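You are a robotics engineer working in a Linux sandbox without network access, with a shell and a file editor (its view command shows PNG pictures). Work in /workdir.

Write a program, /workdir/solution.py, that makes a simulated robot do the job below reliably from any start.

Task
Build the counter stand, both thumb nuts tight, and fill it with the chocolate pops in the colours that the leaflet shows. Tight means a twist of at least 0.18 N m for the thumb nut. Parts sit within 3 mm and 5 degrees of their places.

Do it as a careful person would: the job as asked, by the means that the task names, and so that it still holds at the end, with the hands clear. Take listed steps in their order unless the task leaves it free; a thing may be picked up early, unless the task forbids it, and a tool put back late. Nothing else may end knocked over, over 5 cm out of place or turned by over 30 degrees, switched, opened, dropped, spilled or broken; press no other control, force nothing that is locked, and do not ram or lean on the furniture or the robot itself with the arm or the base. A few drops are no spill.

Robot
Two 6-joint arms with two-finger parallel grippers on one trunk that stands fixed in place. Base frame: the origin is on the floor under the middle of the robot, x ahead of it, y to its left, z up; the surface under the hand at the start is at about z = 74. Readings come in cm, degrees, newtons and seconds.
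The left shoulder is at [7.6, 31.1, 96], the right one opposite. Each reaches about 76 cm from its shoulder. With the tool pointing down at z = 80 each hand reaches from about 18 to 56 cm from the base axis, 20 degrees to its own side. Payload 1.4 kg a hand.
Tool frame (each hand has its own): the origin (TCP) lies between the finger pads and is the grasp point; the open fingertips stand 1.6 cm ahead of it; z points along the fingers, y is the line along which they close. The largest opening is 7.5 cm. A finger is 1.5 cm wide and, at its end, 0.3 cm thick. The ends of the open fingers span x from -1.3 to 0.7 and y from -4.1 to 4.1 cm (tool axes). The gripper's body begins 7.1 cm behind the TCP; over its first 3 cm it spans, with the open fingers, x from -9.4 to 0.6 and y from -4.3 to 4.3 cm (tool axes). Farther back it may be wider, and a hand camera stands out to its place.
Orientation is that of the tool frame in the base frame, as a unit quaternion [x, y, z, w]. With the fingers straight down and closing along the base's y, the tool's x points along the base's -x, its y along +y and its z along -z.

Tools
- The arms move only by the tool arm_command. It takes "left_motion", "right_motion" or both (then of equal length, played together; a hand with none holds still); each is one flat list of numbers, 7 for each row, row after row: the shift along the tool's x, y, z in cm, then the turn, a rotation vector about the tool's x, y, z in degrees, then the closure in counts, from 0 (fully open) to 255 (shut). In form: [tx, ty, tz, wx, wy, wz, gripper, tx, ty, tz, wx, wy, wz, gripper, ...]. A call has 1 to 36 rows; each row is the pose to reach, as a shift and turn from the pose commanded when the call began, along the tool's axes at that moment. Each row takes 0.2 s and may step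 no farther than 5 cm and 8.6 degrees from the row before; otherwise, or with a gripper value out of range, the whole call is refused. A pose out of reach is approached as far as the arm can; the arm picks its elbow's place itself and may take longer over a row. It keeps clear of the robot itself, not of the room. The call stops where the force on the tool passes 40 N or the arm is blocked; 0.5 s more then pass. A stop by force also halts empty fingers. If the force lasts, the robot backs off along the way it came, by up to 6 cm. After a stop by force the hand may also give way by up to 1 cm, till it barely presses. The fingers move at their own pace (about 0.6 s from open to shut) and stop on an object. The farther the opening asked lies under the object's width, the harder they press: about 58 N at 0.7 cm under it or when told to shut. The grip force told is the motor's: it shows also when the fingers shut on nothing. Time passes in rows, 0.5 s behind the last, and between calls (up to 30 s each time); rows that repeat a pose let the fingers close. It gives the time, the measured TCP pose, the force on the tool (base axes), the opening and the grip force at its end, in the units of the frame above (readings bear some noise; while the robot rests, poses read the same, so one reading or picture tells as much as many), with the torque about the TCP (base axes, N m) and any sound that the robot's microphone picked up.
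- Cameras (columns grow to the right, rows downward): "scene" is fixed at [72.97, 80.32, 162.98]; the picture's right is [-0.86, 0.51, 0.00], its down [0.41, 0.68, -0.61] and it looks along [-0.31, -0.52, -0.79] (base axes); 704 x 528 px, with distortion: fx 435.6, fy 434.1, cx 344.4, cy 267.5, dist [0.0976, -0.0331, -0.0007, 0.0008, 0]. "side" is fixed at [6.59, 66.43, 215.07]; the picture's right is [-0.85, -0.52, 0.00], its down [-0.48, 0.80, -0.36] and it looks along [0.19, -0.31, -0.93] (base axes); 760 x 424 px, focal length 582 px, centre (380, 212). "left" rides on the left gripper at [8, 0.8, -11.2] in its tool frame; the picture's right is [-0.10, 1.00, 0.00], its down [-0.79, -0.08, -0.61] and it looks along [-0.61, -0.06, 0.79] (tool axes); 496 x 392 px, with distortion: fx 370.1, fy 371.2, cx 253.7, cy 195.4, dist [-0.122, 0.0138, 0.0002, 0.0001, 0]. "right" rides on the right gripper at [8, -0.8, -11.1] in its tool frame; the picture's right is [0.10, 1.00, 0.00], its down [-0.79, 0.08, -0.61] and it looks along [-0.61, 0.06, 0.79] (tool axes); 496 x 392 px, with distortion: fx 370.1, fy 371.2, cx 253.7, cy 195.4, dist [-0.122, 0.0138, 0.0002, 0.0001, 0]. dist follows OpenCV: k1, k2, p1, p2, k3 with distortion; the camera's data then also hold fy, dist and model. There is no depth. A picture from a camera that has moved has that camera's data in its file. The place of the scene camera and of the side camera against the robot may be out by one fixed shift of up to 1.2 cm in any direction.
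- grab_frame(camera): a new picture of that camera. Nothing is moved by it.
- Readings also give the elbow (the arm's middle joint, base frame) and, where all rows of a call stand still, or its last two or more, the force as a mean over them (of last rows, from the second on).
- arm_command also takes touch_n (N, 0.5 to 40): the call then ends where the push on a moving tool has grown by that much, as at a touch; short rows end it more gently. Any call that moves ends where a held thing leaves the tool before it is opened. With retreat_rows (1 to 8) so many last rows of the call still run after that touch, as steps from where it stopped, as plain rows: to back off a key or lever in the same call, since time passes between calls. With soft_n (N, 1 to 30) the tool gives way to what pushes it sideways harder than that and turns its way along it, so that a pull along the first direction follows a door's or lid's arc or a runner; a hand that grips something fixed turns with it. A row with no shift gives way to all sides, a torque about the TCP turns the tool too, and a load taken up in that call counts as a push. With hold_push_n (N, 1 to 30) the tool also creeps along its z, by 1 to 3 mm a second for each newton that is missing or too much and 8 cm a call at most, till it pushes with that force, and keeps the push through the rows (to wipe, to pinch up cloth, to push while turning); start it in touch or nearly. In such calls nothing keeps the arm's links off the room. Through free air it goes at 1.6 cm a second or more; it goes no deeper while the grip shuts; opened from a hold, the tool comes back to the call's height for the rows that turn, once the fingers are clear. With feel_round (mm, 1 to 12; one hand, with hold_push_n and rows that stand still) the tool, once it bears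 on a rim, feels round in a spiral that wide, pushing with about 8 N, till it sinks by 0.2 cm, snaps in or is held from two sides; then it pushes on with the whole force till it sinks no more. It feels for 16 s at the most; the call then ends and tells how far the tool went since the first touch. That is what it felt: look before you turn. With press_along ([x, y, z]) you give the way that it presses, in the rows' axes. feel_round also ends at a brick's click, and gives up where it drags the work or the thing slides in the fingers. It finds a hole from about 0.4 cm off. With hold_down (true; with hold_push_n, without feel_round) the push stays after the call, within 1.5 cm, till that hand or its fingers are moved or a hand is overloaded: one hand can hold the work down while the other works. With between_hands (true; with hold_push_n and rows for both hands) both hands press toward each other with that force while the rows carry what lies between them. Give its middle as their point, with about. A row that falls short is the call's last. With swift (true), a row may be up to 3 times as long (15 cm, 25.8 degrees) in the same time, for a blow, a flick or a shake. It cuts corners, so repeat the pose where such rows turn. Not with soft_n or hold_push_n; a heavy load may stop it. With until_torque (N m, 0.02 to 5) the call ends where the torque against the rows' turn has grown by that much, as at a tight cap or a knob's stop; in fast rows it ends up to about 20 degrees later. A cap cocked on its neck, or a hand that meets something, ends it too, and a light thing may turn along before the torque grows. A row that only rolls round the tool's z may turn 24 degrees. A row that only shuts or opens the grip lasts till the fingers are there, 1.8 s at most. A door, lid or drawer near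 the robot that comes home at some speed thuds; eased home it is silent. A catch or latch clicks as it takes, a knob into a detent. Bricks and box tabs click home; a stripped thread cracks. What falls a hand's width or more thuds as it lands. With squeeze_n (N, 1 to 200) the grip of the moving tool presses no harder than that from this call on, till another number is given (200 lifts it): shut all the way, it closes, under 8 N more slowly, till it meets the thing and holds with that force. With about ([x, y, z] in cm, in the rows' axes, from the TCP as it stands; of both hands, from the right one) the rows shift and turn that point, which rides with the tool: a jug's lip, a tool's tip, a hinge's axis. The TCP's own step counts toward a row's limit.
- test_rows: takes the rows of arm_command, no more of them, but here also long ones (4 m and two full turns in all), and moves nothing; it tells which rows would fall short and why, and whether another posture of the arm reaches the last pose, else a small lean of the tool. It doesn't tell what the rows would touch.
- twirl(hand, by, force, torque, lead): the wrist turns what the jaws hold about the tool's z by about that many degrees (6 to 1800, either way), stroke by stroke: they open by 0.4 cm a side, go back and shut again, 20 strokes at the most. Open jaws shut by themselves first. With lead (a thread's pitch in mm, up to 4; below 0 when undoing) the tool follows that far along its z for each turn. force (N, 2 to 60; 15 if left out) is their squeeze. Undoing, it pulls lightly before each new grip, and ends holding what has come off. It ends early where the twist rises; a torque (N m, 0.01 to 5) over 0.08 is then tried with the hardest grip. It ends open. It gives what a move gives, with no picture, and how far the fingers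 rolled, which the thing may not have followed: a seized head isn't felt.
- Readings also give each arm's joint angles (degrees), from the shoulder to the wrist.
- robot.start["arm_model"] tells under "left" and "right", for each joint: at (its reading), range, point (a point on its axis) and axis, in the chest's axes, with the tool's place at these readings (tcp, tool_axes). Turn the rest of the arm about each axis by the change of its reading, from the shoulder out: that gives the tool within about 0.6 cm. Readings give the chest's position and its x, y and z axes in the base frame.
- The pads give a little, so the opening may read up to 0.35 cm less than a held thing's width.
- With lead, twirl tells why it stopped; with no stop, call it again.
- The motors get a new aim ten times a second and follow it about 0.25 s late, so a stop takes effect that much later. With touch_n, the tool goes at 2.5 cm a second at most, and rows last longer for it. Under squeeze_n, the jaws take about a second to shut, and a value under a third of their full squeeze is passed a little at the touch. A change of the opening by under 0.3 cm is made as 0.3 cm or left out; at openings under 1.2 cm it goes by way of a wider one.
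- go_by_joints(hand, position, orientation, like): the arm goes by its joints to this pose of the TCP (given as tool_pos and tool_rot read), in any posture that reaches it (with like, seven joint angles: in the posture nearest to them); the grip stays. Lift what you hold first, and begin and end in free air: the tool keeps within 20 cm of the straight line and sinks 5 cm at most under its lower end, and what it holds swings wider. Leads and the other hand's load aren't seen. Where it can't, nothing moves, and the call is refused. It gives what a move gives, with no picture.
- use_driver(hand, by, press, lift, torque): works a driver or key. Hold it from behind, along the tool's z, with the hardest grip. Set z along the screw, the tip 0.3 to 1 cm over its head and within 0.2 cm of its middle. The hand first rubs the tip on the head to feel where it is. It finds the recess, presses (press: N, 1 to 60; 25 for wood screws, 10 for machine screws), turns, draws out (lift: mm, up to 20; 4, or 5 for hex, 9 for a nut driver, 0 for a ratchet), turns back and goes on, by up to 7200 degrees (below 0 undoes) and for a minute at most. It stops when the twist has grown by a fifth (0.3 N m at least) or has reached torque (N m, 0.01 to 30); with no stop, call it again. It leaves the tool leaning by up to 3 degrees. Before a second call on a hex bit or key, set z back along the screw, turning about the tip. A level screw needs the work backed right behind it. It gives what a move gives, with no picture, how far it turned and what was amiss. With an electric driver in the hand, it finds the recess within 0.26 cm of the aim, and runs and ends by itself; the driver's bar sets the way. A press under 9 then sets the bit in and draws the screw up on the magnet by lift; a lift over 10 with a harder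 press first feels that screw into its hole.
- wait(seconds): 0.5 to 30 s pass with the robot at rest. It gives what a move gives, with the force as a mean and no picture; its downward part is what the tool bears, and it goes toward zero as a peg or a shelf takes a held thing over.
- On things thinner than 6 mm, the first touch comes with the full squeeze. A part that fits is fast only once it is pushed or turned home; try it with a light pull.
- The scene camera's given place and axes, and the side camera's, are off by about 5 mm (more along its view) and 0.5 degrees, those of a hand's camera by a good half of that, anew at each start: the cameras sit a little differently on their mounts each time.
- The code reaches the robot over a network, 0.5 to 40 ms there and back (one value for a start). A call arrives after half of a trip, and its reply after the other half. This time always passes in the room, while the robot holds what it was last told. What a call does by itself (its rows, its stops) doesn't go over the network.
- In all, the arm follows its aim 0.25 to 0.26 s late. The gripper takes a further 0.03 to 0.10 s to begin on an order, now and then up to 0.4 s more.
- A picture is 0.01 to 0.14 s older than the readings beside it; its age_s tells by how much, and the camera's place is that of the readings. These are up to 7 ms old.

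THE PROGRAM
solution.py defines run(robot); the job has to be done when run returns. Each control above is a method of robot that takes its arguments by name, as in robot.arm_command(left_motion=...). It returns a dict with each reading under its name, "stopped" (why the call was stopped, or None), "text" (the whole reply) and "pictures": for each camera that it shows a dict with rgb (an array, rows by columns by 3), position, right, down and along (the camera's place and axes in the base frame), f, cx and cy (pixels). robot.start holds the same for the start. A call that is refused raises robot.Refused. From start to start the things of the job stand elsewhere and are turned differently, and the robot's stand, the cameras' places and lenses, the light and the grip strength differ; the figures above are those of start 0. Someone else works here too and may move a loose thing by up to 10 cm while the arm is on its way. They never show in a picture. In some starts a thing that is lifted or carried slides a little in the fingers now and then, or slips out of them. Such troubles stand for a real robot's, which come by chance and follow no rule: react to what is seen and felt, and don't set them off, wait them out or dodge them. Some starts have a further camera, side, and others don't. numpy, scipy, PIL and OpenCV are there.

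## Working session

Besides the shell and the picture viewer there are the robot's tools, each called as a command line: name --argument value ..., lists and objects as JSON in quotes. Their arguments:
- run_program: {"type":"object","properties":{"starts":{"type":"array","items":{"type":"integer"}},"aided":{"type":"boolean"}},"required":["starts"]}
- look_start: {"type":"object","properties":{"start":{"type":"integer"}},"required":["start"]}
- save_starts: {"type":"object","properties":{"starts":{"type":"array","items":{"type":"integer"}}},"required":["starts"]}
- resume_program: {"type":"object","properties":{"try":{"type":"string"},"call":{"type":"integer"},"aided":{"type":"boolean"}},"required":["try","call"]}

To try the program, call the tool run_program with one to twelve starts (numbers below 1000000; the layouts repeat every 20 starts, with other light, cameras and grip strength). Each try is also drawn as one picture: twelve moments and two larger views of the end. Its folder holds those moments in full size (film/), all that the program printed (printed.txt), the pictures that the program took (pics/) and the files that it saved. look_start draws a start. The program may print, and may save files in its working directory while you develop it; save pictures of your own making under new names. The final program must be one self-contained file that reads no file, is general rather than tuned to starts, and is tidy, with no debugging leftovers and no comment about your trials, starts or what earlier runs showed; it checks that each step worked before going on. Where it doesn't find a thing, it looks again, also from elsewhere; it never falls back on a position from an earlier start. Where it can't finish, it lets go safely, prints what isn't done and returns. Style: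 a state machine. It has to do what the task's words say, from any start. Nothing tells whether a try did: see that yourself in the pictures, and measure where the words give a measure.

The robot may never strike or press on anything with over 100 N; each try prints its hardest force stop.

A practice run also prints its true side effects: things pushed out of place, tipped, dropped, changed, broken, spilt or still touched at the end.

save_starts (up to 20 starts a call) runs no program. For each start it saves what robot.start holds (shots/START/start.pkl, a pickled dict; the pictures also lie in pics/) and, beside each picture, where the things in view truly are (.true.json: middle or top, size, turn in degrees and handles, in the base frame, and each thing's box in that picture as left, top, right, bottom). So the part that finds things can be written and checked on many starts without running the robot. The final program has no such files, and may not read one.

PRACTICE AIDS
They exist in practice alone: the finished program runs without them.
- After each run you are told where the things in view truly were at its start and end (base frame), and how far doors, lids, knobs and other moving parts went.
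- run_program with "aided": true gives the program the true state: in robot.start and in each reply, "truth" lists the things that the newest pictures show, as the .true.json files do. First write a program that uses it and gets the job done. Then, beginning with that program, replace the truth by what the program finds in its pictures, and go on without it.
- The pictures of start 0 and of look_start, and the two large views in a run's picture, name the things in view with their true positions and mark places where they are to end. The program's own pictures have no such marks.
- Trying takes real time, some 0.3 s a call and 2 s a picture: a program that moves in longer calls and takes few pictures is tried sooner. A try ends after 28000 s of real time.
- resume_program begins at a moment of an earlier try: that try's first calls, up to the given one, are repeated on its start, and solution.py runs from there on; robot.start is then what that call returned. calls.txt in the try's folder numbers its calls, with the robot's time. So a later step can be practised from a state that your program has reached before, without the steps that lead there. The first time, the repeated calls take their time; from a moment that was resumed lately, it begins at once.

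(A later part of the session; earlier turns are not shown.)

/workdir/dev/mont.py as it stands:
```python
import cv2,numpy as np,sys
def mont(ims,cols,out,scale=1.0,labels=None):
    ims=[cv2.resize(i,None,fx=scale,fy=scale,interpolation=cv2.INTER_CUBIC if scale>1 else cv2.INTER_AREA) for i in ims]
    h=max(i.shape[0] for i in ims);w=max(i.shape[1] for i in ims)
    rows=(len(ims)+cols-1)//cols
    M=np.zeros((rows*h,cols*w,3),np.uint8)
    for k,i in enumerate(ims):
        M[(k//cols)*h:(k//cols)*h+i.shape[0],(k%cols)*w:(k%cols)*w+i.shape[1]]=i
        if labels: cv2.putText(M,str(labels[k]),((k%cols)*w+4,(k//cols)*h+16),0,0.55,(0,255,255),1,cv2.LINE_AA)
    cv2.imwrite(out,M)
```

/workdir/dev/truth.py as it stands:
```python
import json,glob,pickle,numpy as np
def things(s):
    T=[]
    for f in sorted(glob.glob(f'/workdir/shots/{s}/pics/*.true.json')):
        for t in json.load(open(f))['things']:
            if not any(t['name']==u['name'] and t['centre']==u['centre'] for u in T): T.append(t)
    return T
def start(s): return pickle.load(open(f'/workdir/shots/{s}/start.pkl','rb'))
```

```bash
cd /workdir; cat > dev/kin.py <<'E'
import numpy as np
from scipy.spatial.transform import Rotation as Ro
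SIDE={'left':-1,'right':1}
def rot(v): return Ro.from_rotvec(np.asarray(v,float),degrees=True).as_matrix()
def rotvec(R): return Ro.from_matrix(R).as_rotvec(degrees=True)
def pose(R,p):
    T=np.eye(4);T[:3,:3]=R;T[:3,3]=p;return T
def inv(T): return pose(T[:3,:3].T,-T[:3,:3].T@T[:3,3])
def unit(v): v=np.asarray(v,float);return v/np.linalg.norm(v)
AX=np.array([[0,0,1],[0,1,0],[0,1,0],[0,1,0],[0,0,1],[1,0,0.]])
OFF=np.array([[0,0,0],[2,0,0],[0,0,26.4],[24.5,0,6.0],[7.4,0,0],[0,0,0.]])
TOOL=pose(np.array([[0,0,1],[0,1,0],[-1,0,0.]]),[16.63,0,-4.4])
def to_int(h,r):
    s=SIDE[h];return np.array([s*r[0],r[1],r[3]-90,r[4],-s*(r[5]-90),s*r[6]])
def to_read(h,a):
    s=SIDE[h];return [s*a[0],a[1],0,a[2]+90,a[3],90-s*a[4],s*a[5]]
def frames(h,a):
    T=pose(np.eye(3),[6,-30*SIDE[h],96]);F=[]
    for i in range(6):
        T=T@pose(rot(AX[i]*a[i]),OFF[i]);F.append(T)
    return F
def fk(h,a): return frames(h,a)[-1]@TOOL
def limits(h):
    lo=np.array([-148,-88,-88,-88,-88,-118.]);hi=np.array([173,118,85,88,88,118.])
    if h=='left': lo[0],hi[0]=-173,148
    return lo,hi
def ik(h,T):
    T=np.asarray(T);R=T[...,:3,:3];p=T[...,:3,3]
    W=p-4.4*R[...,:,0]-16.63*R[...,:,2]-np.array([6,-30*SIDE[h],96])
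    a1=np.arctan2(W[...,1],W[...,0]);c,s=np.cos(a1),np.sin(a1)
    loc=lambda v:(v[...,0]*c+v[...,1]*s,-v[...,0]*s+v[...,1]*c,v[...,2])
    zr,zn,zz=loc(R[...,:,2])
    a5=np.arcsin(np.clip(zn,-1,1));ph=np.arctan2(-zz,zr)
    yr,yn,yz=loc(R[...,:,1]);xr,xn,xz=loc(R[...,:,0])
    a6=np.arctan2(yr*np.sin(ph)+yz*np.cos(ph),-(xr*np.sin(ph)+xz*np.cos(ph)))
    r=np.hypot(W[...,0],W[...,1])-2-7.4*np.cos(ph);z=W[...,2]+7.4*np.sin(ph)
    L1,L2=26.4,np.hypot(24.5,6);d=np.hypot(r,z)
    ce=(d*d-L1*L1-L2*L2)/(2*L1*L2);e=np.arccos(np.clip(ce,-1,1))
    a2=np.arctan2(r,z)-np.arctan2(L2*np.sin(e),L1+L2*np.cos(e))
    a3=e-np.arctan2(24.5,6)
    a4=(ph-a2-a3+np.pi)%(2*np.pi)-np.pi
    return np.degrees(np.stack([a1,a2,a3,a4,a5,a6],-1)),L1+L2-d
def reading(r,h): return pose(Ro.from_quat(r[h+'_tool_rot']).as_matrix(),r[h+'_tool_pos'])
def tool(p,z,x):
    z=unit(z);x=unit(np.asarray(x,float)-z*np.dot(x,z));return pose(np.c_[x,np.cross(z,x),z],p)
E
python3 -c "
import sys;sys.path.insert(0,'dev')
from truth import *
from kin import *
np.set_printoptions(precision=2,suppress=True,linewidth=150)
for s in (0,4,11):
  for h in ('left','right'):
    st=start(s);a=to_int(h,st[h+'_joint angles']);T=reading(st,h)
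    print(a,ik(h,T),fk(h,a)[:3,3]-T[:3,3],rotvec(fk(h,a)[:3,:3].T@T[:3,:3]))
rng=np.random.default_rng(0)
for i in range(5):
    a=rng.uniform([-60,0,-60,-80,-80,-110],[60,80,60,80,80,110]);print(a-ik('left',fk('left',a))[0])
"
cat > dev/xlib.py <<'E'
import pickle,time
class X:
    def __init__(s,robot):
        s.robot=robot;s.r=robot.start;s.log=[('start',{},robot.start)]
        s.cmd={h:reading(s.r,h) for h in SIDE};s.grip={h:0 for h in SIDE}
    def call(s,name,**k):
        t=time.time()
        r=getattr(s.robot,name)(**k)
        r=dict(r); r['wall']=time.time()-t; r['cmd']={h:s.cmd[h].copy() for h in SIDE}
        s.log.append((name,k,r))
        if 'left_tool_pos' in r: s.r=r
        return r
    def save(s,f='log.pkl'): pickle.dump(s.log,open(f,'wb'))
    def rows(s,h,Ts,grips=None,**k):
        I=inv(s.cmd[h]);rows=[]
        for i,T in enumerate(Ts):
            D=I@T;rows+=[*map(float,D[:3,3]),*map(float,rotvec(D[:3,:3])),s.grip[h] if grips is None else grips[i]]
        if grips is not None: s.grip[h]=grips[-1]
        s.cmd[h]=Ts[-1]
        return s.call('arm_command',**{h+'_motion':rows},**k)
    def line(s,A,B,step=3,ang=7):
        w=rotvec(A[:3,:3].T@B[:3,:3]);n=max(1,int(np.ceil(max(np.linalg.norm(B[:3,3]-A[:3,3])/step,np.linalg.norm(w)/ang))))
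        return [pose(A[:3,:3]@rot(w*f),A[:3,3]+(B[:3,3]-A[:3,3])*f) for f in np.arange(1,n+1)/n]
    def go(s,h,T,step=3,ang=7,hold=1,**k):
        L=s.line(s.cmd[h],T,step,ang)+[T]*hold
        while L:
            r=s.rows(h,L[:36],**k);L=L[36:]
            if r['stopped']: break
        return r
    def setgrip(s,h,g,**k): return s.rows(h,[s.cmd[h]],[g],**k)
    def rep(s,h,tag=''):
        T=reading(s.r,h);C=s.cmd[h]
        print(tag,h,'t',s.r['clock'],'pos',T[:3,3].round(2),'err',(T[:3,3]-C[:3,3]).round(2),rotvec(T[:3,:3]@C[:3,:3].T).round(1),'dq',(to_int(h,s.r[h+'_joint angles'])-ik(h,C)[0]).round(2),'F',s.r[h+'_wrist_force'],s.r[h+'_moment'],'gap',s.r[h+'_finger_gap'],s.r[h+'_gripper_force'],s.r['stopped'])
np.set_printoptions(precision=2,suppress=True,linewidth=200)
E
cat > dev/x1.py <<'E'
def run(robot):
    x=X(robot)
    r=x.go('left',tool([30,28,95],[0,0,-1],[-1,0,0]));x.rep('left')
    print(r['text']);print({k:type(v) for k,v in r.items()});print(list(r['pictures']),r['wall'])
    r=x.call('grab_frame',camera='left');print(r['text'],list(r.keys()),r['wall'])
    r=x.call('test_rows',left_motion=[-30,0,10,0,0,0,0]);print(r['text'],list(r.keys()))
    r=x.call('wait',seconds=1);print(r['text'],r['wall']);x.rep('left')
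    for p,z,xx in [([32,22,90],[0,0,-1],[-1,0,0]),([36,30,86],[0,0,-1],[-1,0,0]),([42,32,88],[0,0,-1],[-1,0,0]),([42,32,88],[0,0,-1],[0,-1,0]),([40,22,92],[-.4,0,-1],[-1,0,0]),([34,22,95],[.5,0,-1],[-1,0,0])]:
        x.go('left',tool(p,z,xx));x.rep('left');r=x.call('grab_frame',camera='left')
    x.go('left',tool([32,22,90],[0,0,-1],[-1,0,0]));x.rep('left')
    for d in [(.1,0,0)]*6+[(-.1,0,0)]*8+[(0,.1,0)]*6+[(0,-.1,0)]*8:
        T=x.cmd['left'].copy();T[:3,3]+=d;x.go('left',T);x.rep('left',str(d))
    for g in (100,150,200,255):
        x.setgrip('left',g);x.rep('left',g);x.call('grab_frame',camera='left')
    x.save()
E
cat dev/kin.py dev/xlib.py dev/x1.py > solution.py
```

```text
[34.5  5.6 -2.  86.1  0.7 34.5] (array([34.49,  5.53, -1.98, 86.09,  0.73, 34.49]), np.float64(10.459431389029668)) [ 0.01  0.   -0.02] [-0.06 -0.03  0.  ]
[29.6 13.2 -2.7 78.8 -0.1 29.5] (array([29.58, 13.28, -2.79, 78.9 , -0.08, 29.47]), np.float64(10.239904522597811)) [-0.    0.01 -0.  ] [ 0.03  0.09 -0.02]
[-26.9   8.4   3.4  78.    0.1 -26.9] (array([-26.93,   8.37,   3.37,  77.95,   0.16, -26.93]), np.float64(11.959016748953871)) [-0.03  0.01 -0.02] [-0.   -0.12  0.  ]
[41.6 11.9 -0.5 78.7 -0.1 41.5] (array([41.57, 11.85, -0.46, 78.68, -0.09, 41.46]), np.float64(10.875875974658747)) [ 0.    0.02 -0.01] [-0.03 -0.01 -0.01]
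[48.4  3.2 15.2 71.1  0.6 48.5] (array([48.36,  3.18, 15.24, 71.05,  0.62, 48.48]), np.float64(15.584728808502476)) [-0.01  0.01  0.01] [-0.03 -0.    0.02]
[ 48.2  25.4 -12.5  77.7   0.1  48.1] (array([ 48.23,  25.37, -12.39,  77.65,   0.2 ,  48.  ]), np.float64(7.804468559903739)) [ 0.05 -0.    0.02] [-0.04  0.1  -0.13]
[-0.  0. -0.  0.  0.  0.]
[ 0. -0.  0. -0.  0. -0.]
[-0. -0.  0. -0.  0.  0.]
[-0. -0.  0. -0.  0.  0.]
[ 0.  0. -0. -0.  0.  0.]
```

run_program --starts '[0]' --aided true

```text
start 0: the program ran to its end; ended at 47 s after 53 calls; force stops 0; side effects: none; picture: runs/003_start0/film.png
truly, at the start (base frame, cm): stand base middle [44.3, 21.6, 78.7], turned -89.0 degrees; stand shelf middle [31.0, 20.0, 76.6], turned -90.0 degrees; wooden pillar middle [40.0, 44.7, 76.5], turned -98.0 degrees; wooden pillar middle [49.5, 1.6, 76.5], turned 83.0 degrees; milk chocolate pop middle [26.1, 38.2, 74.9], turned 176.0 degrees; white chocolate pop middle [57.2, 2.5, 74.9], turned -149.0 degrees; ruby chocolate pop middle [27.7, -1.5, 74.9], turned 34.0 degrees; milk chocolate pop middle [44.9, 68.0, 74.9], turned 52.0 degrees; white chocolate pop middle [32.0, 63.6, 74.9], turned 128.0 degrees; ruby chocolate pop middle [41.8, -21.9, 77.2], turned 38.0 degrees; milk chocolate pop middle [26.6, 47.0, 74.9], turned -122.0 degrees; white chocolate pop middle [54.8, 48.4, 74.9], turned 152.0 degrees; ruby chocolate pop middle [48.0, -23.7, 74.9], turned -79.0 degrees; thumb nut middle [63.6, 51.2, 74.8], turned -52.0 degrees; thumb nut middle [44.0, 0.0, 74.8], turned 163.0 degrees; drying block middle [38.7, -16.8, 75.3], turned -95.0 degrees
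truly, at the end (base frame, cm): stand base middle [44.3, 21.6, 78.7], turned -89.0 degrees; stand shelf middle [31.0, 20.0, 76.6], turned -90.0 degrees; wooden pillar middle [40.0, 44.7, 76.5], turned -98.0 degrees; wooden pillar middle [49.5, 1.6, 76.5], turned 83.0 degrees; milk chocolate pop middle [26.1, 38.2, 74.9], turned 176.0 degrees; white chocolate pop middle [57.2, 2.5, 74.9], turned -149.0 degrees; ruby chocolate pop middle [27.7, -1.5, 74.9], turned 34.0 degrees; milk chocolate pop middle [44.9, 68.0, 74.9], turned 52.0 degrees; white chocolate pop middle [32.0, 63.6, 74.9], turned 128.0 degrees; ruby chocolate pop middle [41.8, -21.9, 77.2], turned 38.0 degrees; milk chocolate pop middle [26.6, 47.0, 74.9], turned -122.0 degrees; white chocolate pop middle [54.8, 48.4, 74.9], turned 152.0 degrees; ruby chocolate pop middle [48.0, -23.7, 74.9], turned -79.0 degrees; thumb nut middle [63.6, 51.2, 74.8], turned -52.0 degrees; thumb nut middle [44.0, 0.0, 74.8], turned 163.0 degrees; shelf rest middle [31.0, 20.0, 74.6], turned -90.0 degrees
 0.01] gap 7.5 0.0 None
(0, 0.1, 0) left t 35.7 pos [32.4  22.15 88.23] err [ 0.6  -0.45 -1.77] [ 3.7 -3.9 19. ] dq [ -0.73  -0.4    4.07  -5.77   4.9  -19.73] F [0.0, -0.3, -1.0] [0.02, -0.01, 0.0] gap 7.5 0.1 None
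(0, -0.1, 0) left t 36.6 pos [32.39 22.12 88.23] err [ 0.59 -0.38 -1.77] [ 3.7 -3.9 19. ] dq [ -0.65  -0.45   4.13  -5.68   4.9  -19.55] F [-0.3, 0.9, -0.7] [-0.01, 0.02, -0.02] gap 7.5 0.1 None
(0, -0.1, 0) left t 37.5 pos [32.39 22.1  88.23] err [ 0.59 -0.3  -1.77] [ 3.7 -3.9 18.9] dq [ -0.47  -0.5    4.19  -5.69   4.9  -19.37] F [-0.3, 0.7, -0.3] [-0.02, 0.02, -0.03] gap 7.5 0.1 None
(0, -0.1, 0) left t 38.4 pos [32.47 21.99 88.31] err [ 0.67 -0.31 -1.69] [ 3.6 -3.9 18.9] dq [ -0.5   -0.55   4.05  -5.7    4.9  -19.3 ] F [-1.0, 0.0, 0.3] [0.0, -0.01, 0.0] gap 7.5 0.0 None
(0, -0.1, 0) left t 39.3 pos [32.54 21.89 88.3 ] err [ 0.74 -0.31 -1.7 ] [ 3.6 -4.  18.9] dq [ -0.42  -0.5    4.01  -5.81   4.9  -19.22] F [-0.7, 1.5, -0.4] [0.03, -0.02, -0.01] gap 7.5 0.0 None
(0, -0.1, 0) left t 40.2 pos [32.6  21.79 88.31] err [ 0.8  -0.31 -1.69] [ 3.6 -4.1 18.9] dq [ -0.44  -0.45   3.88  -5.82   4.9  -19.24] F [-0.7, 0.1, 0.5] [0.04, 0.0, -0.01] gap 7.5 0.1 None
(0, -0.1, 0) left t 41.1 pos [32.56 21.65 88.34] err [ 0.76 -0.35 -1.66] [ 3.6 -4.1 18.9] dq [ -0.46  -0.51   3.94  -5.73   4.9  -19.26] F [-1.2, 0.2, 0.5] [0.01, 0.04, 0.02] gap 7.5 0.0 None
(0, -0.1, 0) left t 42.0 pos [32.67 21.56 88.35] err [ 0.87 -0.34 -1.65] [ 3.6 -4.1 18.8] dq [ -0.49  -0.26   3.71  -5.64   4.9  -19.19] F [-0.3, -0.1, 0.0] [-0.01, -0.01, 0.0] gap 7.5 0.1 None
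(0, -0.1, 0) left t 43.0 pos [32.7  21.48 88.39] err [ 0.9  -0.32 -1.61] [ 3.6 -4.1 18.8] dq [ -0.41  -0.32   3.57  -5.66   4.9  -19.11] F [-0.9, -0.8, 1.0] [-0.01, 0.01, -0.02] gap 7.5 0.0 None
100 left t 43.9 pos [32.73 21.46 88.39] err [ 0.93 -0.34 -1.61] [ 3.5 -4.3 19.2] dq [ -0.41  -0.32   3.67  -5.66   4.9  -19.41] F [0.5, -0.4, 0.7] [-0.04, 0.02, 0.01] gap 4.61 0.1 None
150 left t 44.8 pos [32.8  21.42 88.39] err [ 1.   -0.38 -1.61] [ 3.6 -4.1 19.1] dq [ -0.41  -0.12   3.37  -5.46   4.9  -19.41] F [0.3, 0.6, -0.6] [-0.04, 0.02, 0.04] gap 3.1 0.0 None
200 left t 45.7 pos [32.69 21.45 88.31] err [ 0.89 -0.35 -1.69] [ 3.6 -4.  19.1] dq [ -0.41  -0.12   3.57  -5.56   4.9  -19.41] F [0.4, -0.8, 0.4] [0.0, 0.0, 0.0] gap 1.6 0.1 None
255 left t 46.6 pos [32.69 21.46 88.3 ] err [ 0.89 -0.34 -1.7 ] [ 3.6 -4.  19.1] dq [ -0.41  -0.12   3.57  -5.56   4.9  -19.41] F [-0.7, 1.0, 0.1] [-0.02, 0.03, -0.02] gap 0.0 44.7 None
```

```bash
ls -R /workdir/runs | head -80
```

```text
/workdir/runs:
002_start4
003_start0

/workdir/runs/002_start4:
pics

/workdir/runs/002_start4/pics:
000_left.json
000_left.png
000_right.json
000_right.png
000_scene.json
000_scene.png
000_side.json
000_side.png

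/workdir/runs/003_start0:
calls.txt
film
film.png
log.pkl
pics
printed.txt
solution.py

/workdir/runs/003_start0/film:
00_0s.png
01_6s.png
02_14s.png
03_14s.png
04_19s.png
05_25s.png
06_30s.png
07_36s.png
08_41s.png
09_41s.png
10_47s.png
11_47s.png

/workdir/runs/003_start0/pics:
000_left.json
000_left.png
000_right.json
000_right.png
000_scene.json
000_scene.png
000_side.json
000_side.png
002_left.json
002_left.png
006_left.json
006_left.png
009_left.json
009_left.png
011_left.json
011_left.png
013_left.json
013_left.png
016_left.json
016_left.png
018_left.json
018_left.png
054_left.json
054_left.png
056_left.json
056_left.png
058_left.json
058_left.png
061_left.json
061_left.png
```

```bash
cd /workdir; cut -c1-900 runs/003_start0/printed.txt | head -75; head -8 runs/003_start0/calls.txt | cut -c1-300
```

```text
 left t 2.1 pos [30.03 27.91 95.16] err [ 0.03 -0.09  0.16] [-0.2 -0.3 -0.1] dq [-0.07 -0.19 -0.16  0.15 -0.1   0.03] F [0.0, -0.7, 0.5] [-0.04, -0.03, -0.02] gap 7.5 0.2 None
clock: 2.1
left_tool_pos: [30.03, 27.91, 95.16]
left_tool_rot: [0.001, 1.0, -0.002, 0.003]
left_wrist_force: [0.0, -0.7, 0.5]
left_moment: [-0.04, -0.03, -0.02]
left_finger_gap: 7.5
left_gripper_force: 0.2
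left_joint angles: [4.1, 3.0, 0.0, 108.0, 68.8, 89.9, 4.0]
left_elbow: [9.42, 29.8, 122.4]
right_tool_pos: [30.76, -13.5, 99.06]
right_tool_rot: [-0.001, 1.0, 0.002, 0.006]
right_wrist_force: [0.6, -0.5, -0.6]
right_moment: [0.0, -0.04, -0.01]
right_finger_gap: 7.5
right_gripper_force: 0.1
right_joint angles: [29.6, 13.2, 0.0, 87.3, 78.8, 90.1, 29.5]
right_elbow: [12.99, -26.01, 121.7]
left joints allow a turn about the tool's z of: [130.0, -120.0]
chest position: [-0.01, 0.01, 96.0]
chest axes: [[1.0, 0.0, 0.0], [0.0, 1.0, 0.0], [0.0, 0.0, 1.0]]
{'stopped': <class 'NoneType'>, 'text': <class 'str'>, 'clock': <class 'float'>, 'left_tool_pos': <class 'list'>, 'left_tool_rot': <class 'list'>, 'left_wrist_force': <class 'list'>, 'left_moment': <class 'list'>, 'left_finger_gap': <class 'float'>, 'left_gripper_force': <class 'float'>, 'left_joint angles': <class 'list'>, 'left_elbow': <class 'list'>, 'right_tool_pos': <class 'list'>, 'right_tool_rot': <class 'list'>, 'right_wrist_force': <class 'list'>, 'right_moment': <class 'list'>, 'right_finger_gap': <class 'float'>, 'right_gripper_force': <class 'float'>, 'right_joint angles': <class 'list'>, 'right_elbow': <class 'list'>, "left joints allow a turn about the tool's z of": <class 'list'>, 'chest position': <class 'list'>, 'chest axes': <class 'list'>, 'truth': <class 'list'>, 'pictures': <class 'dict'>, 'wall': <class 'float'>, 'cmd': <class 'dict'>}
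[] 1.71669340133667
taken ['stopped', 'text', 'taken', 'truth', 'pictures', 'wall', 'cmd'] 0.9371194839477539
left hand would fall short: row 1 (row 1: joint 4 at its end (1 is at the shoulder); short by 7.6 cm and 0.0 degrees; no clear posture reaches the last pose from here; it does with the tool turned by [21.0, -21.0, 0.0] degrees about the base axes) ['stopped', 'text', 'left hand would fall short', 'truth', 'pictures', 'wall', 'cmd']
clock: 3.6
left_tool_pos: [30.02, 27.91, 95.16]
left_tool_rot: [0.001, 1.0, -0.002, 0.003]
left_wrist_force: [0.3, 0.2, 1.0]
left_mean force: [-0.07, 0.11, -0.12]
left_moment: [-0.03, -0.01, -0.01]
left_finger_gap: 7.5
left_gripper_force: 0.1
left_joint angles: [4.1, 3.0, 0.0, 108.0, 68.8, 89.9, 4.0]
left_elbow: [9.42, 29.8, 122.4]
right_tool_pos: [30.76, -13.5, 99.06]
right_tool_rot: [-0.001, 1.0, 0.002, 0.006]
right_wrist_force: [0.4, 0.0, 0.4]
right_mean force: [0.01, -0.2, -0.21]
right_moment: [0.01, 0.0, 0.02]
right_finger_gap: 7.5
right_gripper_force: 0.0
right_joint angles: [29.6, 13.2, 0.0, 87.3, 78.8, 90.1, 29.5]
right_elbow: [12.99, -26.01, 121.7]
chest position: [-0.01, 0.01, 96.0]
chest axes: [[1.0, 0.0, 0.0], [0.0, 1.0, 0.0], [0.0, 0.0, 1.0]] 1.077561378479004
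 left t 3.6 pos [30.02 27.91 95.16] err [ 0.02 -0.09  0.16] [-0.2 -0.3 -0.1] dq [-0.07 -0.19 -0.16  0.15 -0.1   0.03] F [0.3, 0.2, 1.0] [-0.03, -0.01, -0.01] gap 7.5 0.1 None
 left t 5.0 pos [31.89 21.91 90.11] err [-0.11 -0.09  0.11] [-0.3  0.  -0.1] dq [-0.06 -0.41  0.23  0.08 -0.4   0.04] F [0.0, 0.3, -0.3] [0.01, 0.0, -0.02] gap 7.5 0.1 None
 left t 6.5 pos [35.93 29.86 86.08] err [-0.07 -0.14  0.08] [-0.1 -0.1  0. ] dq [-0.2  -0.21  0.11  0.   -0.1  -0.2 ] F [-1.1, -0.5, -0.5] [0.02, 0.01, -0.02] gap 7.5 0.0 None
 left t 7.8 pos [42.07 31.96 88.15] err [ 0.07 -0.04  0.15] [ 0.  -0.3  0. ] dq [-0.13 -0.31  0.01 -0.1   0.   -0.13] F [-0.9, 0.1, 0.7] [0.01, -0.03, 0.0] gap 7.5 0.0 None
 left t 11.1 pos [41.99 32.   87.81] err [-0.01  0.   -0.19] [-0.2  0.2 -0.2] dq [ 0.02  0.34  0.04 -0.18 -0.1   0.22] F [0.9, -0.1, 0.4] [0.05, 0.02, -0.02] gap 7.5 0.1 None
 left t 14.0 pos [40.87 24.14 90.74] err [ 0.87  2.14 -1.26] [ 3.1 -5.8 19.3] dq [  5.65  -7.12  12.6  -11.86  -0.71 -14.27] F [-1.8, 0.4, 0.0] [-0.01, -0.06, 0.02] gap 7.5 0.1 None
 left t 16.1 pos [34.48 22.05 93.43] err [ 0.48  0.05 -1.57] [ 3.5 -3.9 19.3] dq [ -4.92   2.86   1.59  -1.32  14.22 -20.82] F [-0.2, -0.7, -0.2] [0.05, 0.01, 0.0] gap 7.5 0.1 None
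 left t 17.6 pos [32.87 21.7  88.35] err [ 0.87 -0.3  -1.65] [ 3.3 -4.4 18.9] dq [ -0.36  -0.61   4.03  -6.02   4.9  -19.16] F [0.3, -1.0, -0.4] [0.02, 0.01, 0.01] gap 7.5 0.1 None
(0.1, 0, 0) left t 18.6 pos [32.96 21.75 88.36] err [ 0.86 -0.25 -1.64] [ 3.5 -4.4 18.9] dq [ -0.3   -0.61   4.08  -5.97   4.9  -19.1 ] F [-1.0, 0.3, 0.3] [0.01, -0.01, -0.04] gap 7.5 0.0 None
(0.1, 0, 0) left t 19.4 pos [33.06 21.76 88.38] err [ 0.86 -0.24 -1.62] [ 3.5 -4.4 19. ] dq [ -0.25  -0.71   4.03  -5.91   4.9  -19.05] F [-0.2, 0.2, 0.4] [0.01, 0.0, -0.03] gap 7.5 0.0 None
(0.1, 0, 0) left t 20.4 pos [33.06 21.76 88.38] err [ 0.76 -0.24 -1.62] [ 3.3 -4.4 19. ] dq [ -0.29  -0.91   4.27  -5.96   4.9  -19.09] F [-1.0, -0.4, -0.9] [-0.02, 0.0, 0.0] gap 7.5 0.1 None
(0.1, 0, 0) left t 21.3 pos [33.17 21.81 88.43] err [ 0.77 -0.19 -1.57] [ 3.5 -4.4 19. ] dq [ -0.24  -0.91   4.22  -5.91   4.9  -19.14] F [0.0, -0.3, -0.2] [0.0, -0.02, 0.0] gap 7.5 0.2 None
(0.1, 0, 0) left t 22.2 pos [33.27 21.82 88.45] err [ 0.77 -0.18 -1.55] [ 3.5 -4.4 19. ] dq [ -0.18  -0.91   4.17  -5.86   4.9  -19.08] F [-1.0, 0.2, 0.2] [0.02, -0.01, 0.0] gap 7.5 0.1 None
(0.1, 0, 0) left t 23.1 pos [33.35 21.89 88.36] err [ 0.75 -0.11 -1.64] [ 3.5 -4.3 19. ] dq [ -0.03  -0.81   4.32  -5.91   4.9  -19.03] F [-1.7, -0.5, 0.2] [0.01, 0.0, 0.01] gap 7.5 0.1 None
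(-0.1, 0, 0) left t 24.0 pos [33.35 21.88 88.37] err [ 0.85 -0.12 -1.63] [ 3.5 -4.3 19. ] dq [ -0.08  -0.61   4.07  -5.86   4.9  -18.98] F [-0.7, -1.0, 0.3] [0.03, 0.01, 0.02] gap 7.5 0.1 None
(-0.1, 0, 0) left t 24.9 pos [33.26 21.86 88.34] err [ 0.86 -0.14 -1.66] [ 3.6 -4.1 19. ] dq [ -0.04  -0.51   3.92  -5.81   4.9  -18.94] F [-0.3, 0.3, 1.1] [0.02, -0.01, 0.01] gap 7.5 0.0 None
(-0.1, 0, 0) left t 25.8 pos [33.07 21.82 88.28] err [ 0.77 -0.18 -1.72] [ 3.8 -3.8 18.9] dq [ -0.19  -0.21   3.87  -5.56   5.   -18.99] F [-1.3, 1.0, -0.2] [-0.02, -0.02, 0.0] gap 7.5 0.1 None
(-0.1, 0, 0) left t 26.7 pos [33.09 21.81 88.3 ] err [ 0.89 -0.19 -1.7 ] [ 3.7 -4.  18.9] dq [ -0.15  -0.11   3.63  -5.61   4.9  -19.05] F [0.9, 0.5, 0.6] [-0.01, -0.01, -0.02] gap 7.5 0.0 None
(-0.1, 0, 0) left t 27.6 pos [32.98 21.78 88.27] err [ 0.88 -0.22 -1.73] [ 3.7 -4.  18.9] dq [ -0.2   -0.11   3.58  -5.57   4.9  -19.  ] F [-0.1, -0.4, -0.1] [0.0, 0.02, 0.02] gap 7.5 0.0 None
(-0.1, 0, 0) left t 28.5 pos [32.88 21.74 88.29] err [ 0.88 -0.26 -1.71] [ 3.6 -4.  18.9] dq [ -0.26  -0.11   3.63  -5.62   4.9  -19.06] F [-0.3, 0.2, 0.5] [-0.04, -0.02, -0.02] gap 7.5 0.0 None
(-0.1, 0, 0) left t 29.4 pos [32.75 21.77 88.22] err [ 0.85 -0.23 -1.78] [ 3.7 -3.9 18.9] dq [ -0.21  -0.01   3.69  -5.58   4.9  -19.01] F [1.1, -0.5, -0.2] [0.0, -0.02, 0.0] gap 7.5 0.0 None
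(-0.1, 0, 0) left t 30.3 pos [32.72 21.67 88.27] err [ 0.92 -0.33 -1.73] [ 3.6 -3.9 18.9] dq [ -0.36   0.09   3.54  -5.63   4.9  -19.16] F [0.9, -0.1, 0.0] [0.02, -0.02, -0.01] gap 7.5 0.0 None
(0, 0.1, 0) left t 31.2 pos [32.69 21.71 88.32] err [ 0.89 -0.39 -1.68] [ 3.6 -4.  18.9] dq [ -0.54  -0.05   3.58  -5.52   4.9  -19.34] F [0.5, -0.6, -0.4] [-0.02, 0.03, 0.01] gap 7.5 0.0 None
(0, 0.1, 0) left t 32.1 pos [32.57 21.8  88.22] err [ 0.77 -0.4  -1.78] [ 3.7 -3.8 19. ] dq [ -0.62  -0.     3.71  -5.61   4.9  -19.52] F [0.2, -0.5, -0.3] [0.0, -0.01, -0.01] gap 7.5 0.1 None
(0, 0.1, 0) left t 33.0 pos [32.54 21.88 88.23] err [ 0.74 -0.42 -1.77] [ 3.7 -3.9 19. ] dq [ -0.7   -0.15   3.85  -5.7    4.9  -19.5 ] F [0.0, -0.4, -0.4] [0.01, 0.01, 0.0] gap 7.5 0.1 None
(0, 0.1, 0) left t 33.9 pos [32.51 21.93 88.27] err [ 0.71 -0.47 -1.73] [ 3.7 -3.9 19. ] dq [ -0.67  -0.2    3.79  -5.59   4.9  -19.57] F [0.6, 0.4, -0.1] [0.0, 0.01, 0.01] gap 7.5 0.0 None
(0, 0.1, 0) left t 34.8 pos [32.55 21.98 88.29] err [ 0.75 -0.52 -1.71] [ 3.6 -4.  19. ] dq [ -0.75  -0.25   3.73  -5.58   4.9  -19.65] F [0.1, -0.4, -0.1] [-0.03, -0.01, 0.01] gap 7.5 0.0 None
(0, 0.1, 0) left t 35.7 pos [32.4  22.15 88.23] err [ 0.6  -0.45 -1.77] [ 3.7 -3.9 19. ] dq [ -0.73  -0.4    4.07  -5.77   4.9  -19.73] F [0.0, -0.3, -1.0] [0.02, -0.01, 0.0] gap 7.5 0.1 None
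(0, -0.1, 0) left t 36.6 pos [32.39 22.12 88.23] err [ 0.59 -0.38 -1.77] [ 3.7 -3.9 19. ] dq [ -0.65  -0.45   4.13  -5.68   4.9  -19.55] F [-0.3, 0.9, -0.7] [-0.01, 0.02, -0.02] gap 7.5 0.1 None
1 2.1 s arm_command
2 2.1 s grab_frame
3 2.1 s test_rows
4 3.6 s wait
5 5.0 s arm_command
6 5.0 s grab_frame
7 6.5 s arm_command
8 6.5 s grab_frame
```

View /workdir/runs/003_start0/film.png

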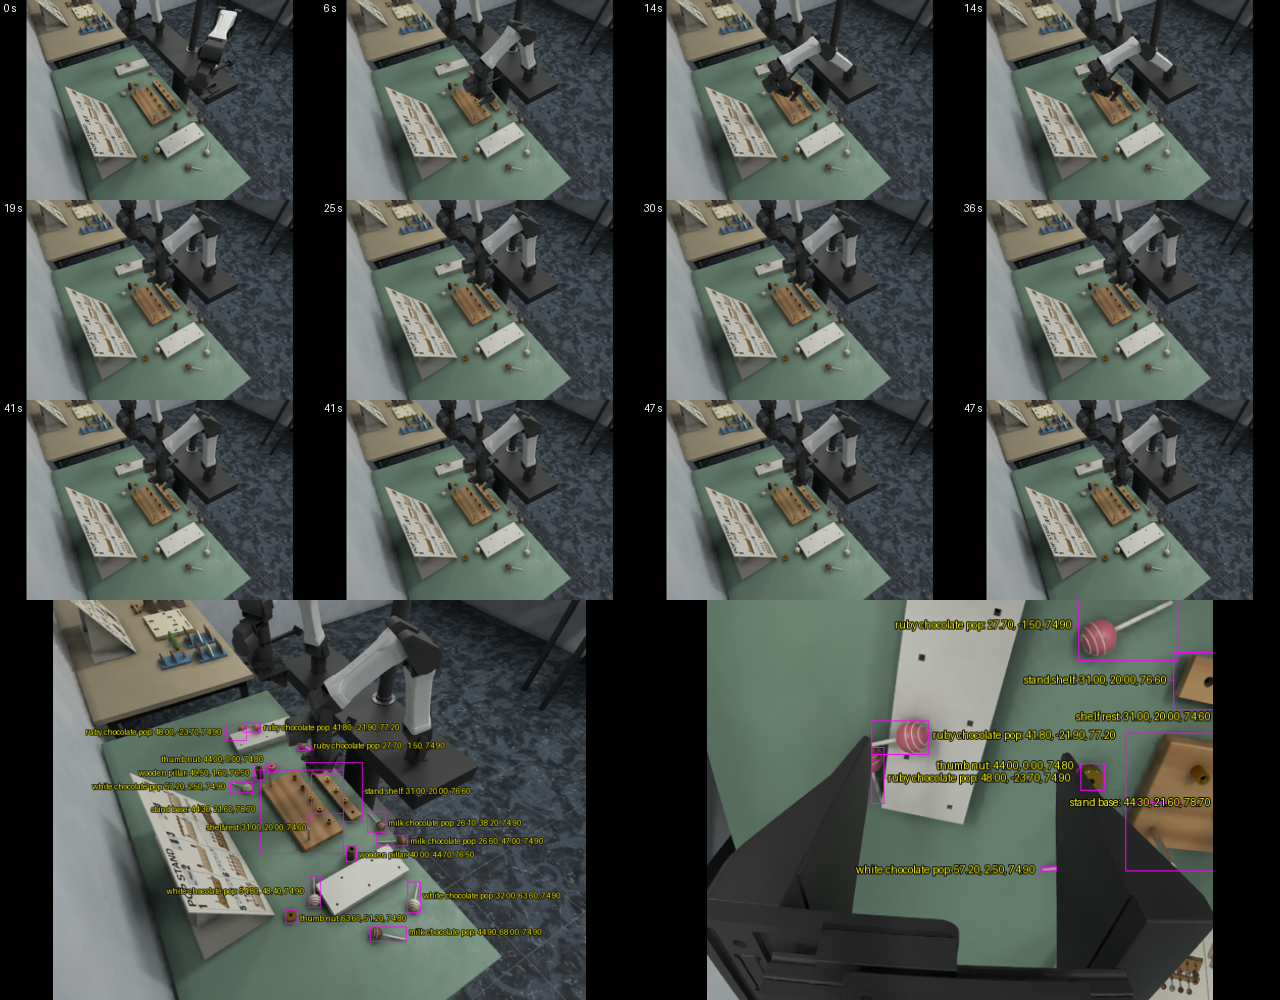

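```bash
cd /workdir; python3 -c "
import sys,glob,pickle;sys.path.insert(0,'dev')
from mont import *
F=sorted(glob.glob('runs/003_start0/pics/0*_left.png'))[1:]
mont([cv2.imread(f) for f in F],4,'v/a.png',1,[f[-12:] for f in F])
L=pickle.load(open('runs/003_start0/log.pkl','rb'))
print([(n[:4],round(r.get('wall',0),1),r.get('clock')) for n,k,r in L])
print(L[14][2]['text'][-500:])
print(L[2][2]['truth'][:2])
"
```

```text
[('star', 0, 0.0), ('arm_', 1.7, 2.1), ('grab', 0.9, None), ('test', 0.2, None), ('wait', 1.1, 3.6), ('arm_', 0.9, 5.0), ('grab', 0.8, None), ('arm_', 1.0, 6.5), ('grab', 1.1, None), ('arm_', 0.8, 7.8), ('grab', 0.6, None), ('arm_', 2.0, 11.1), ('grab', 0.8, None), ('arm_', 1.8, 14.0), ('grab', 1.3, None), ('arm_', 1.2, 16.1), ('grab', 0.8, None), ('arm_', 0.9, 17.6), ('arm_', 0.6, 18.6), ('arm_', 0.5, 19.4), ('arm_', 1.4, 20.4), ('arm_', 0.5, 21.3), ('arm_', 0.6, 22.2), ('arm_', 0.6, 23.1), ('arm_', 0.7, 24.0), ('arm_', 0.7, 24.9), ('arm_', 1.4, 25.8), ('arm_', 0.6, 26.7), ('arm_', 0.6, 27.6), ('arm_', 0.6, 28.5), ('arm_', 0.6, 29.4), ('arm_', 0.6, 30.3), ('arm_', 1.4, 31.2), ('arm_', 0.7, 32.1), ('arm_', 0.7, 33.0), ('arm_', 0.8, 33.9), ('arm_', 0.7, 34.8), ('arm_', 0.7, 35.7), ('arm_', 1.3, 36.6), ('arm_', 0.5, 37.5), ('arm_', 0.5, 38.4), ('arm_', 0.7, 39.3), ('arm_', 0.7, 40.2), ('arm_', 0.5, 41.1), ('arm_', 1.2, 42.0), ('arm_', 0.5, 43.0), ('arm_', 0.5, 43.9), ('grab', 0.7, None), ('arm_', 0.5, 44.8), ('grab', 0.6, None), ('arm_', 0.7, 45.7), ('grab', 0.6, None), ('arm_', 0.5, 46.6), ('grab', 1.0, None)]
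taken
[{'name': 'stand base', 'centre': [44.3, 21.6, 78.7], 'size': [30.0, 14.0, 9.4], 'yaw': -89.0, 'tilt': 0, 'foot_top_z': [74.0, 83.4]}, {'name': 'stand shelf', 'centre': [31.0, 20.0, 76.6], 'size': [29.6, 4.0, 2.8], 'yaw': -90.0, 'tilt': 0, 'foot_top_z': [75.2, 78.0]}]
```

View /workdir/v/a.png

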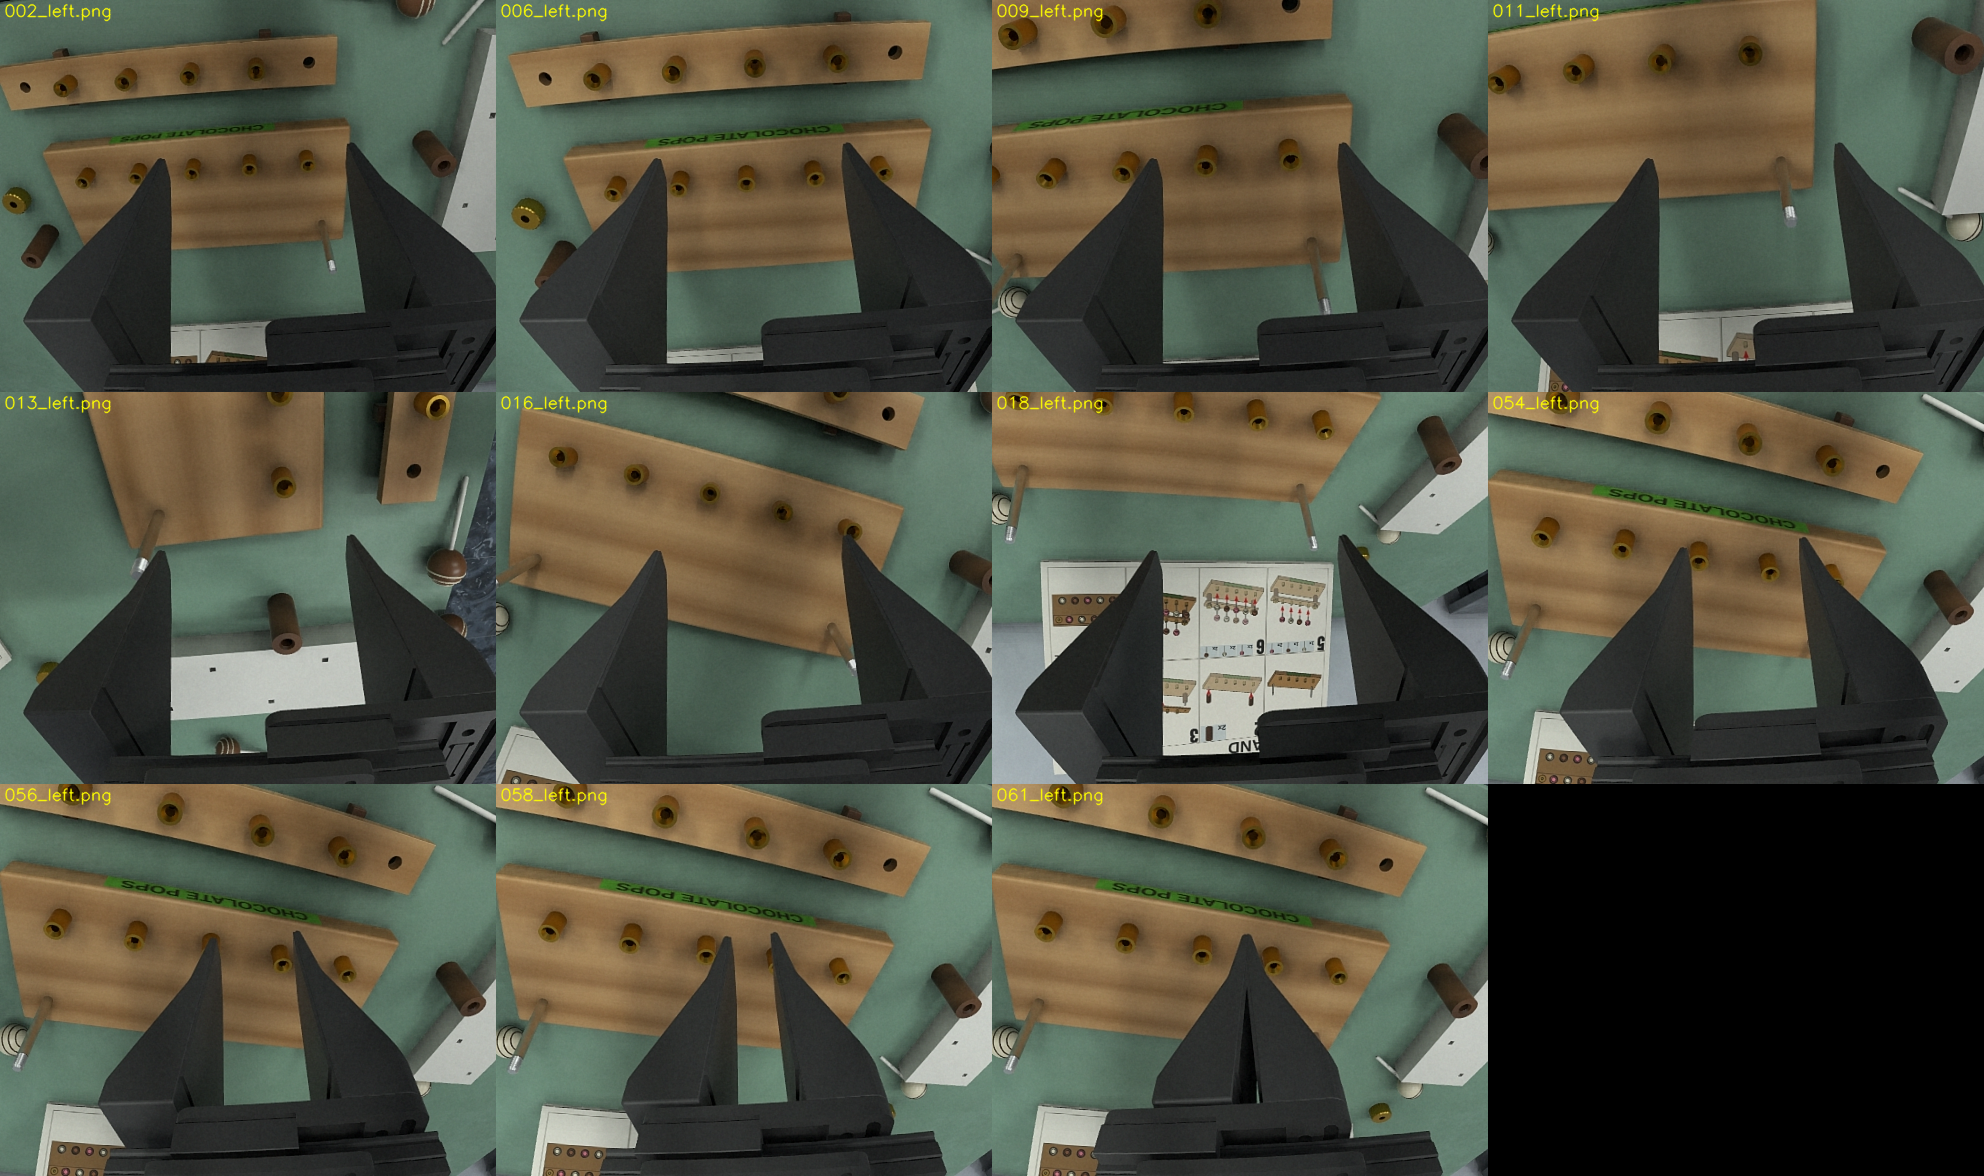

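```bash
cd /workdir; cat > dev/zoom.py <<'E'
import cv2,numpy as np
def zoom(im,x0,y0,w,h,k=6,grid=10):
    if isinstance(im,str): im=cv2.imread(im)
    M=np.array([[k,0,-x0*k],[0,k,-y0*k]],float)
    o=cv2.warpAffine(im,M,(w*k,h*k),flags=cv2.INTER_CUBIC)
    if grid:
        for x in range(-(-x0//grid)*grid,x0+w,grid):
            cv2.line(o,((x-x0)*k,0),((x-x0)*k,8),(0,255,255),1);cv2.putText(o,str(x),((x-x0)*k+2,18),0,.35,(0,255,255),1)
        for y in range(-(-y0//grid)*grid,y0+h,grid):
            cv2.line(o,(0,(y-y0)*k),(8,(y-y0)*k),(0,255,255),1);cv2.putText(o,str(y),(10,(y-y0)*k+4),0,.35,(0,255,255),1)
    return o
E
python3 -c "
import sys;sys.path.insert(0,'dev')
from mont import *;from zoom import *
p='runs/003_start0/pics/'
mont([zoom(p+'011_left.png',240,130,100,100),zoom(p+'011_left.png',150,10,100,100),zoom(p+'006_left.png',320,10,100,100),zoom(p+'006_left.png',0,180,100,100),zoom(p+'013_left.png',240,180,100,100),zoom(p+'013_left.png',390,100,100,100)],3,'v/a.png')
"
```

```text
(no output)
```

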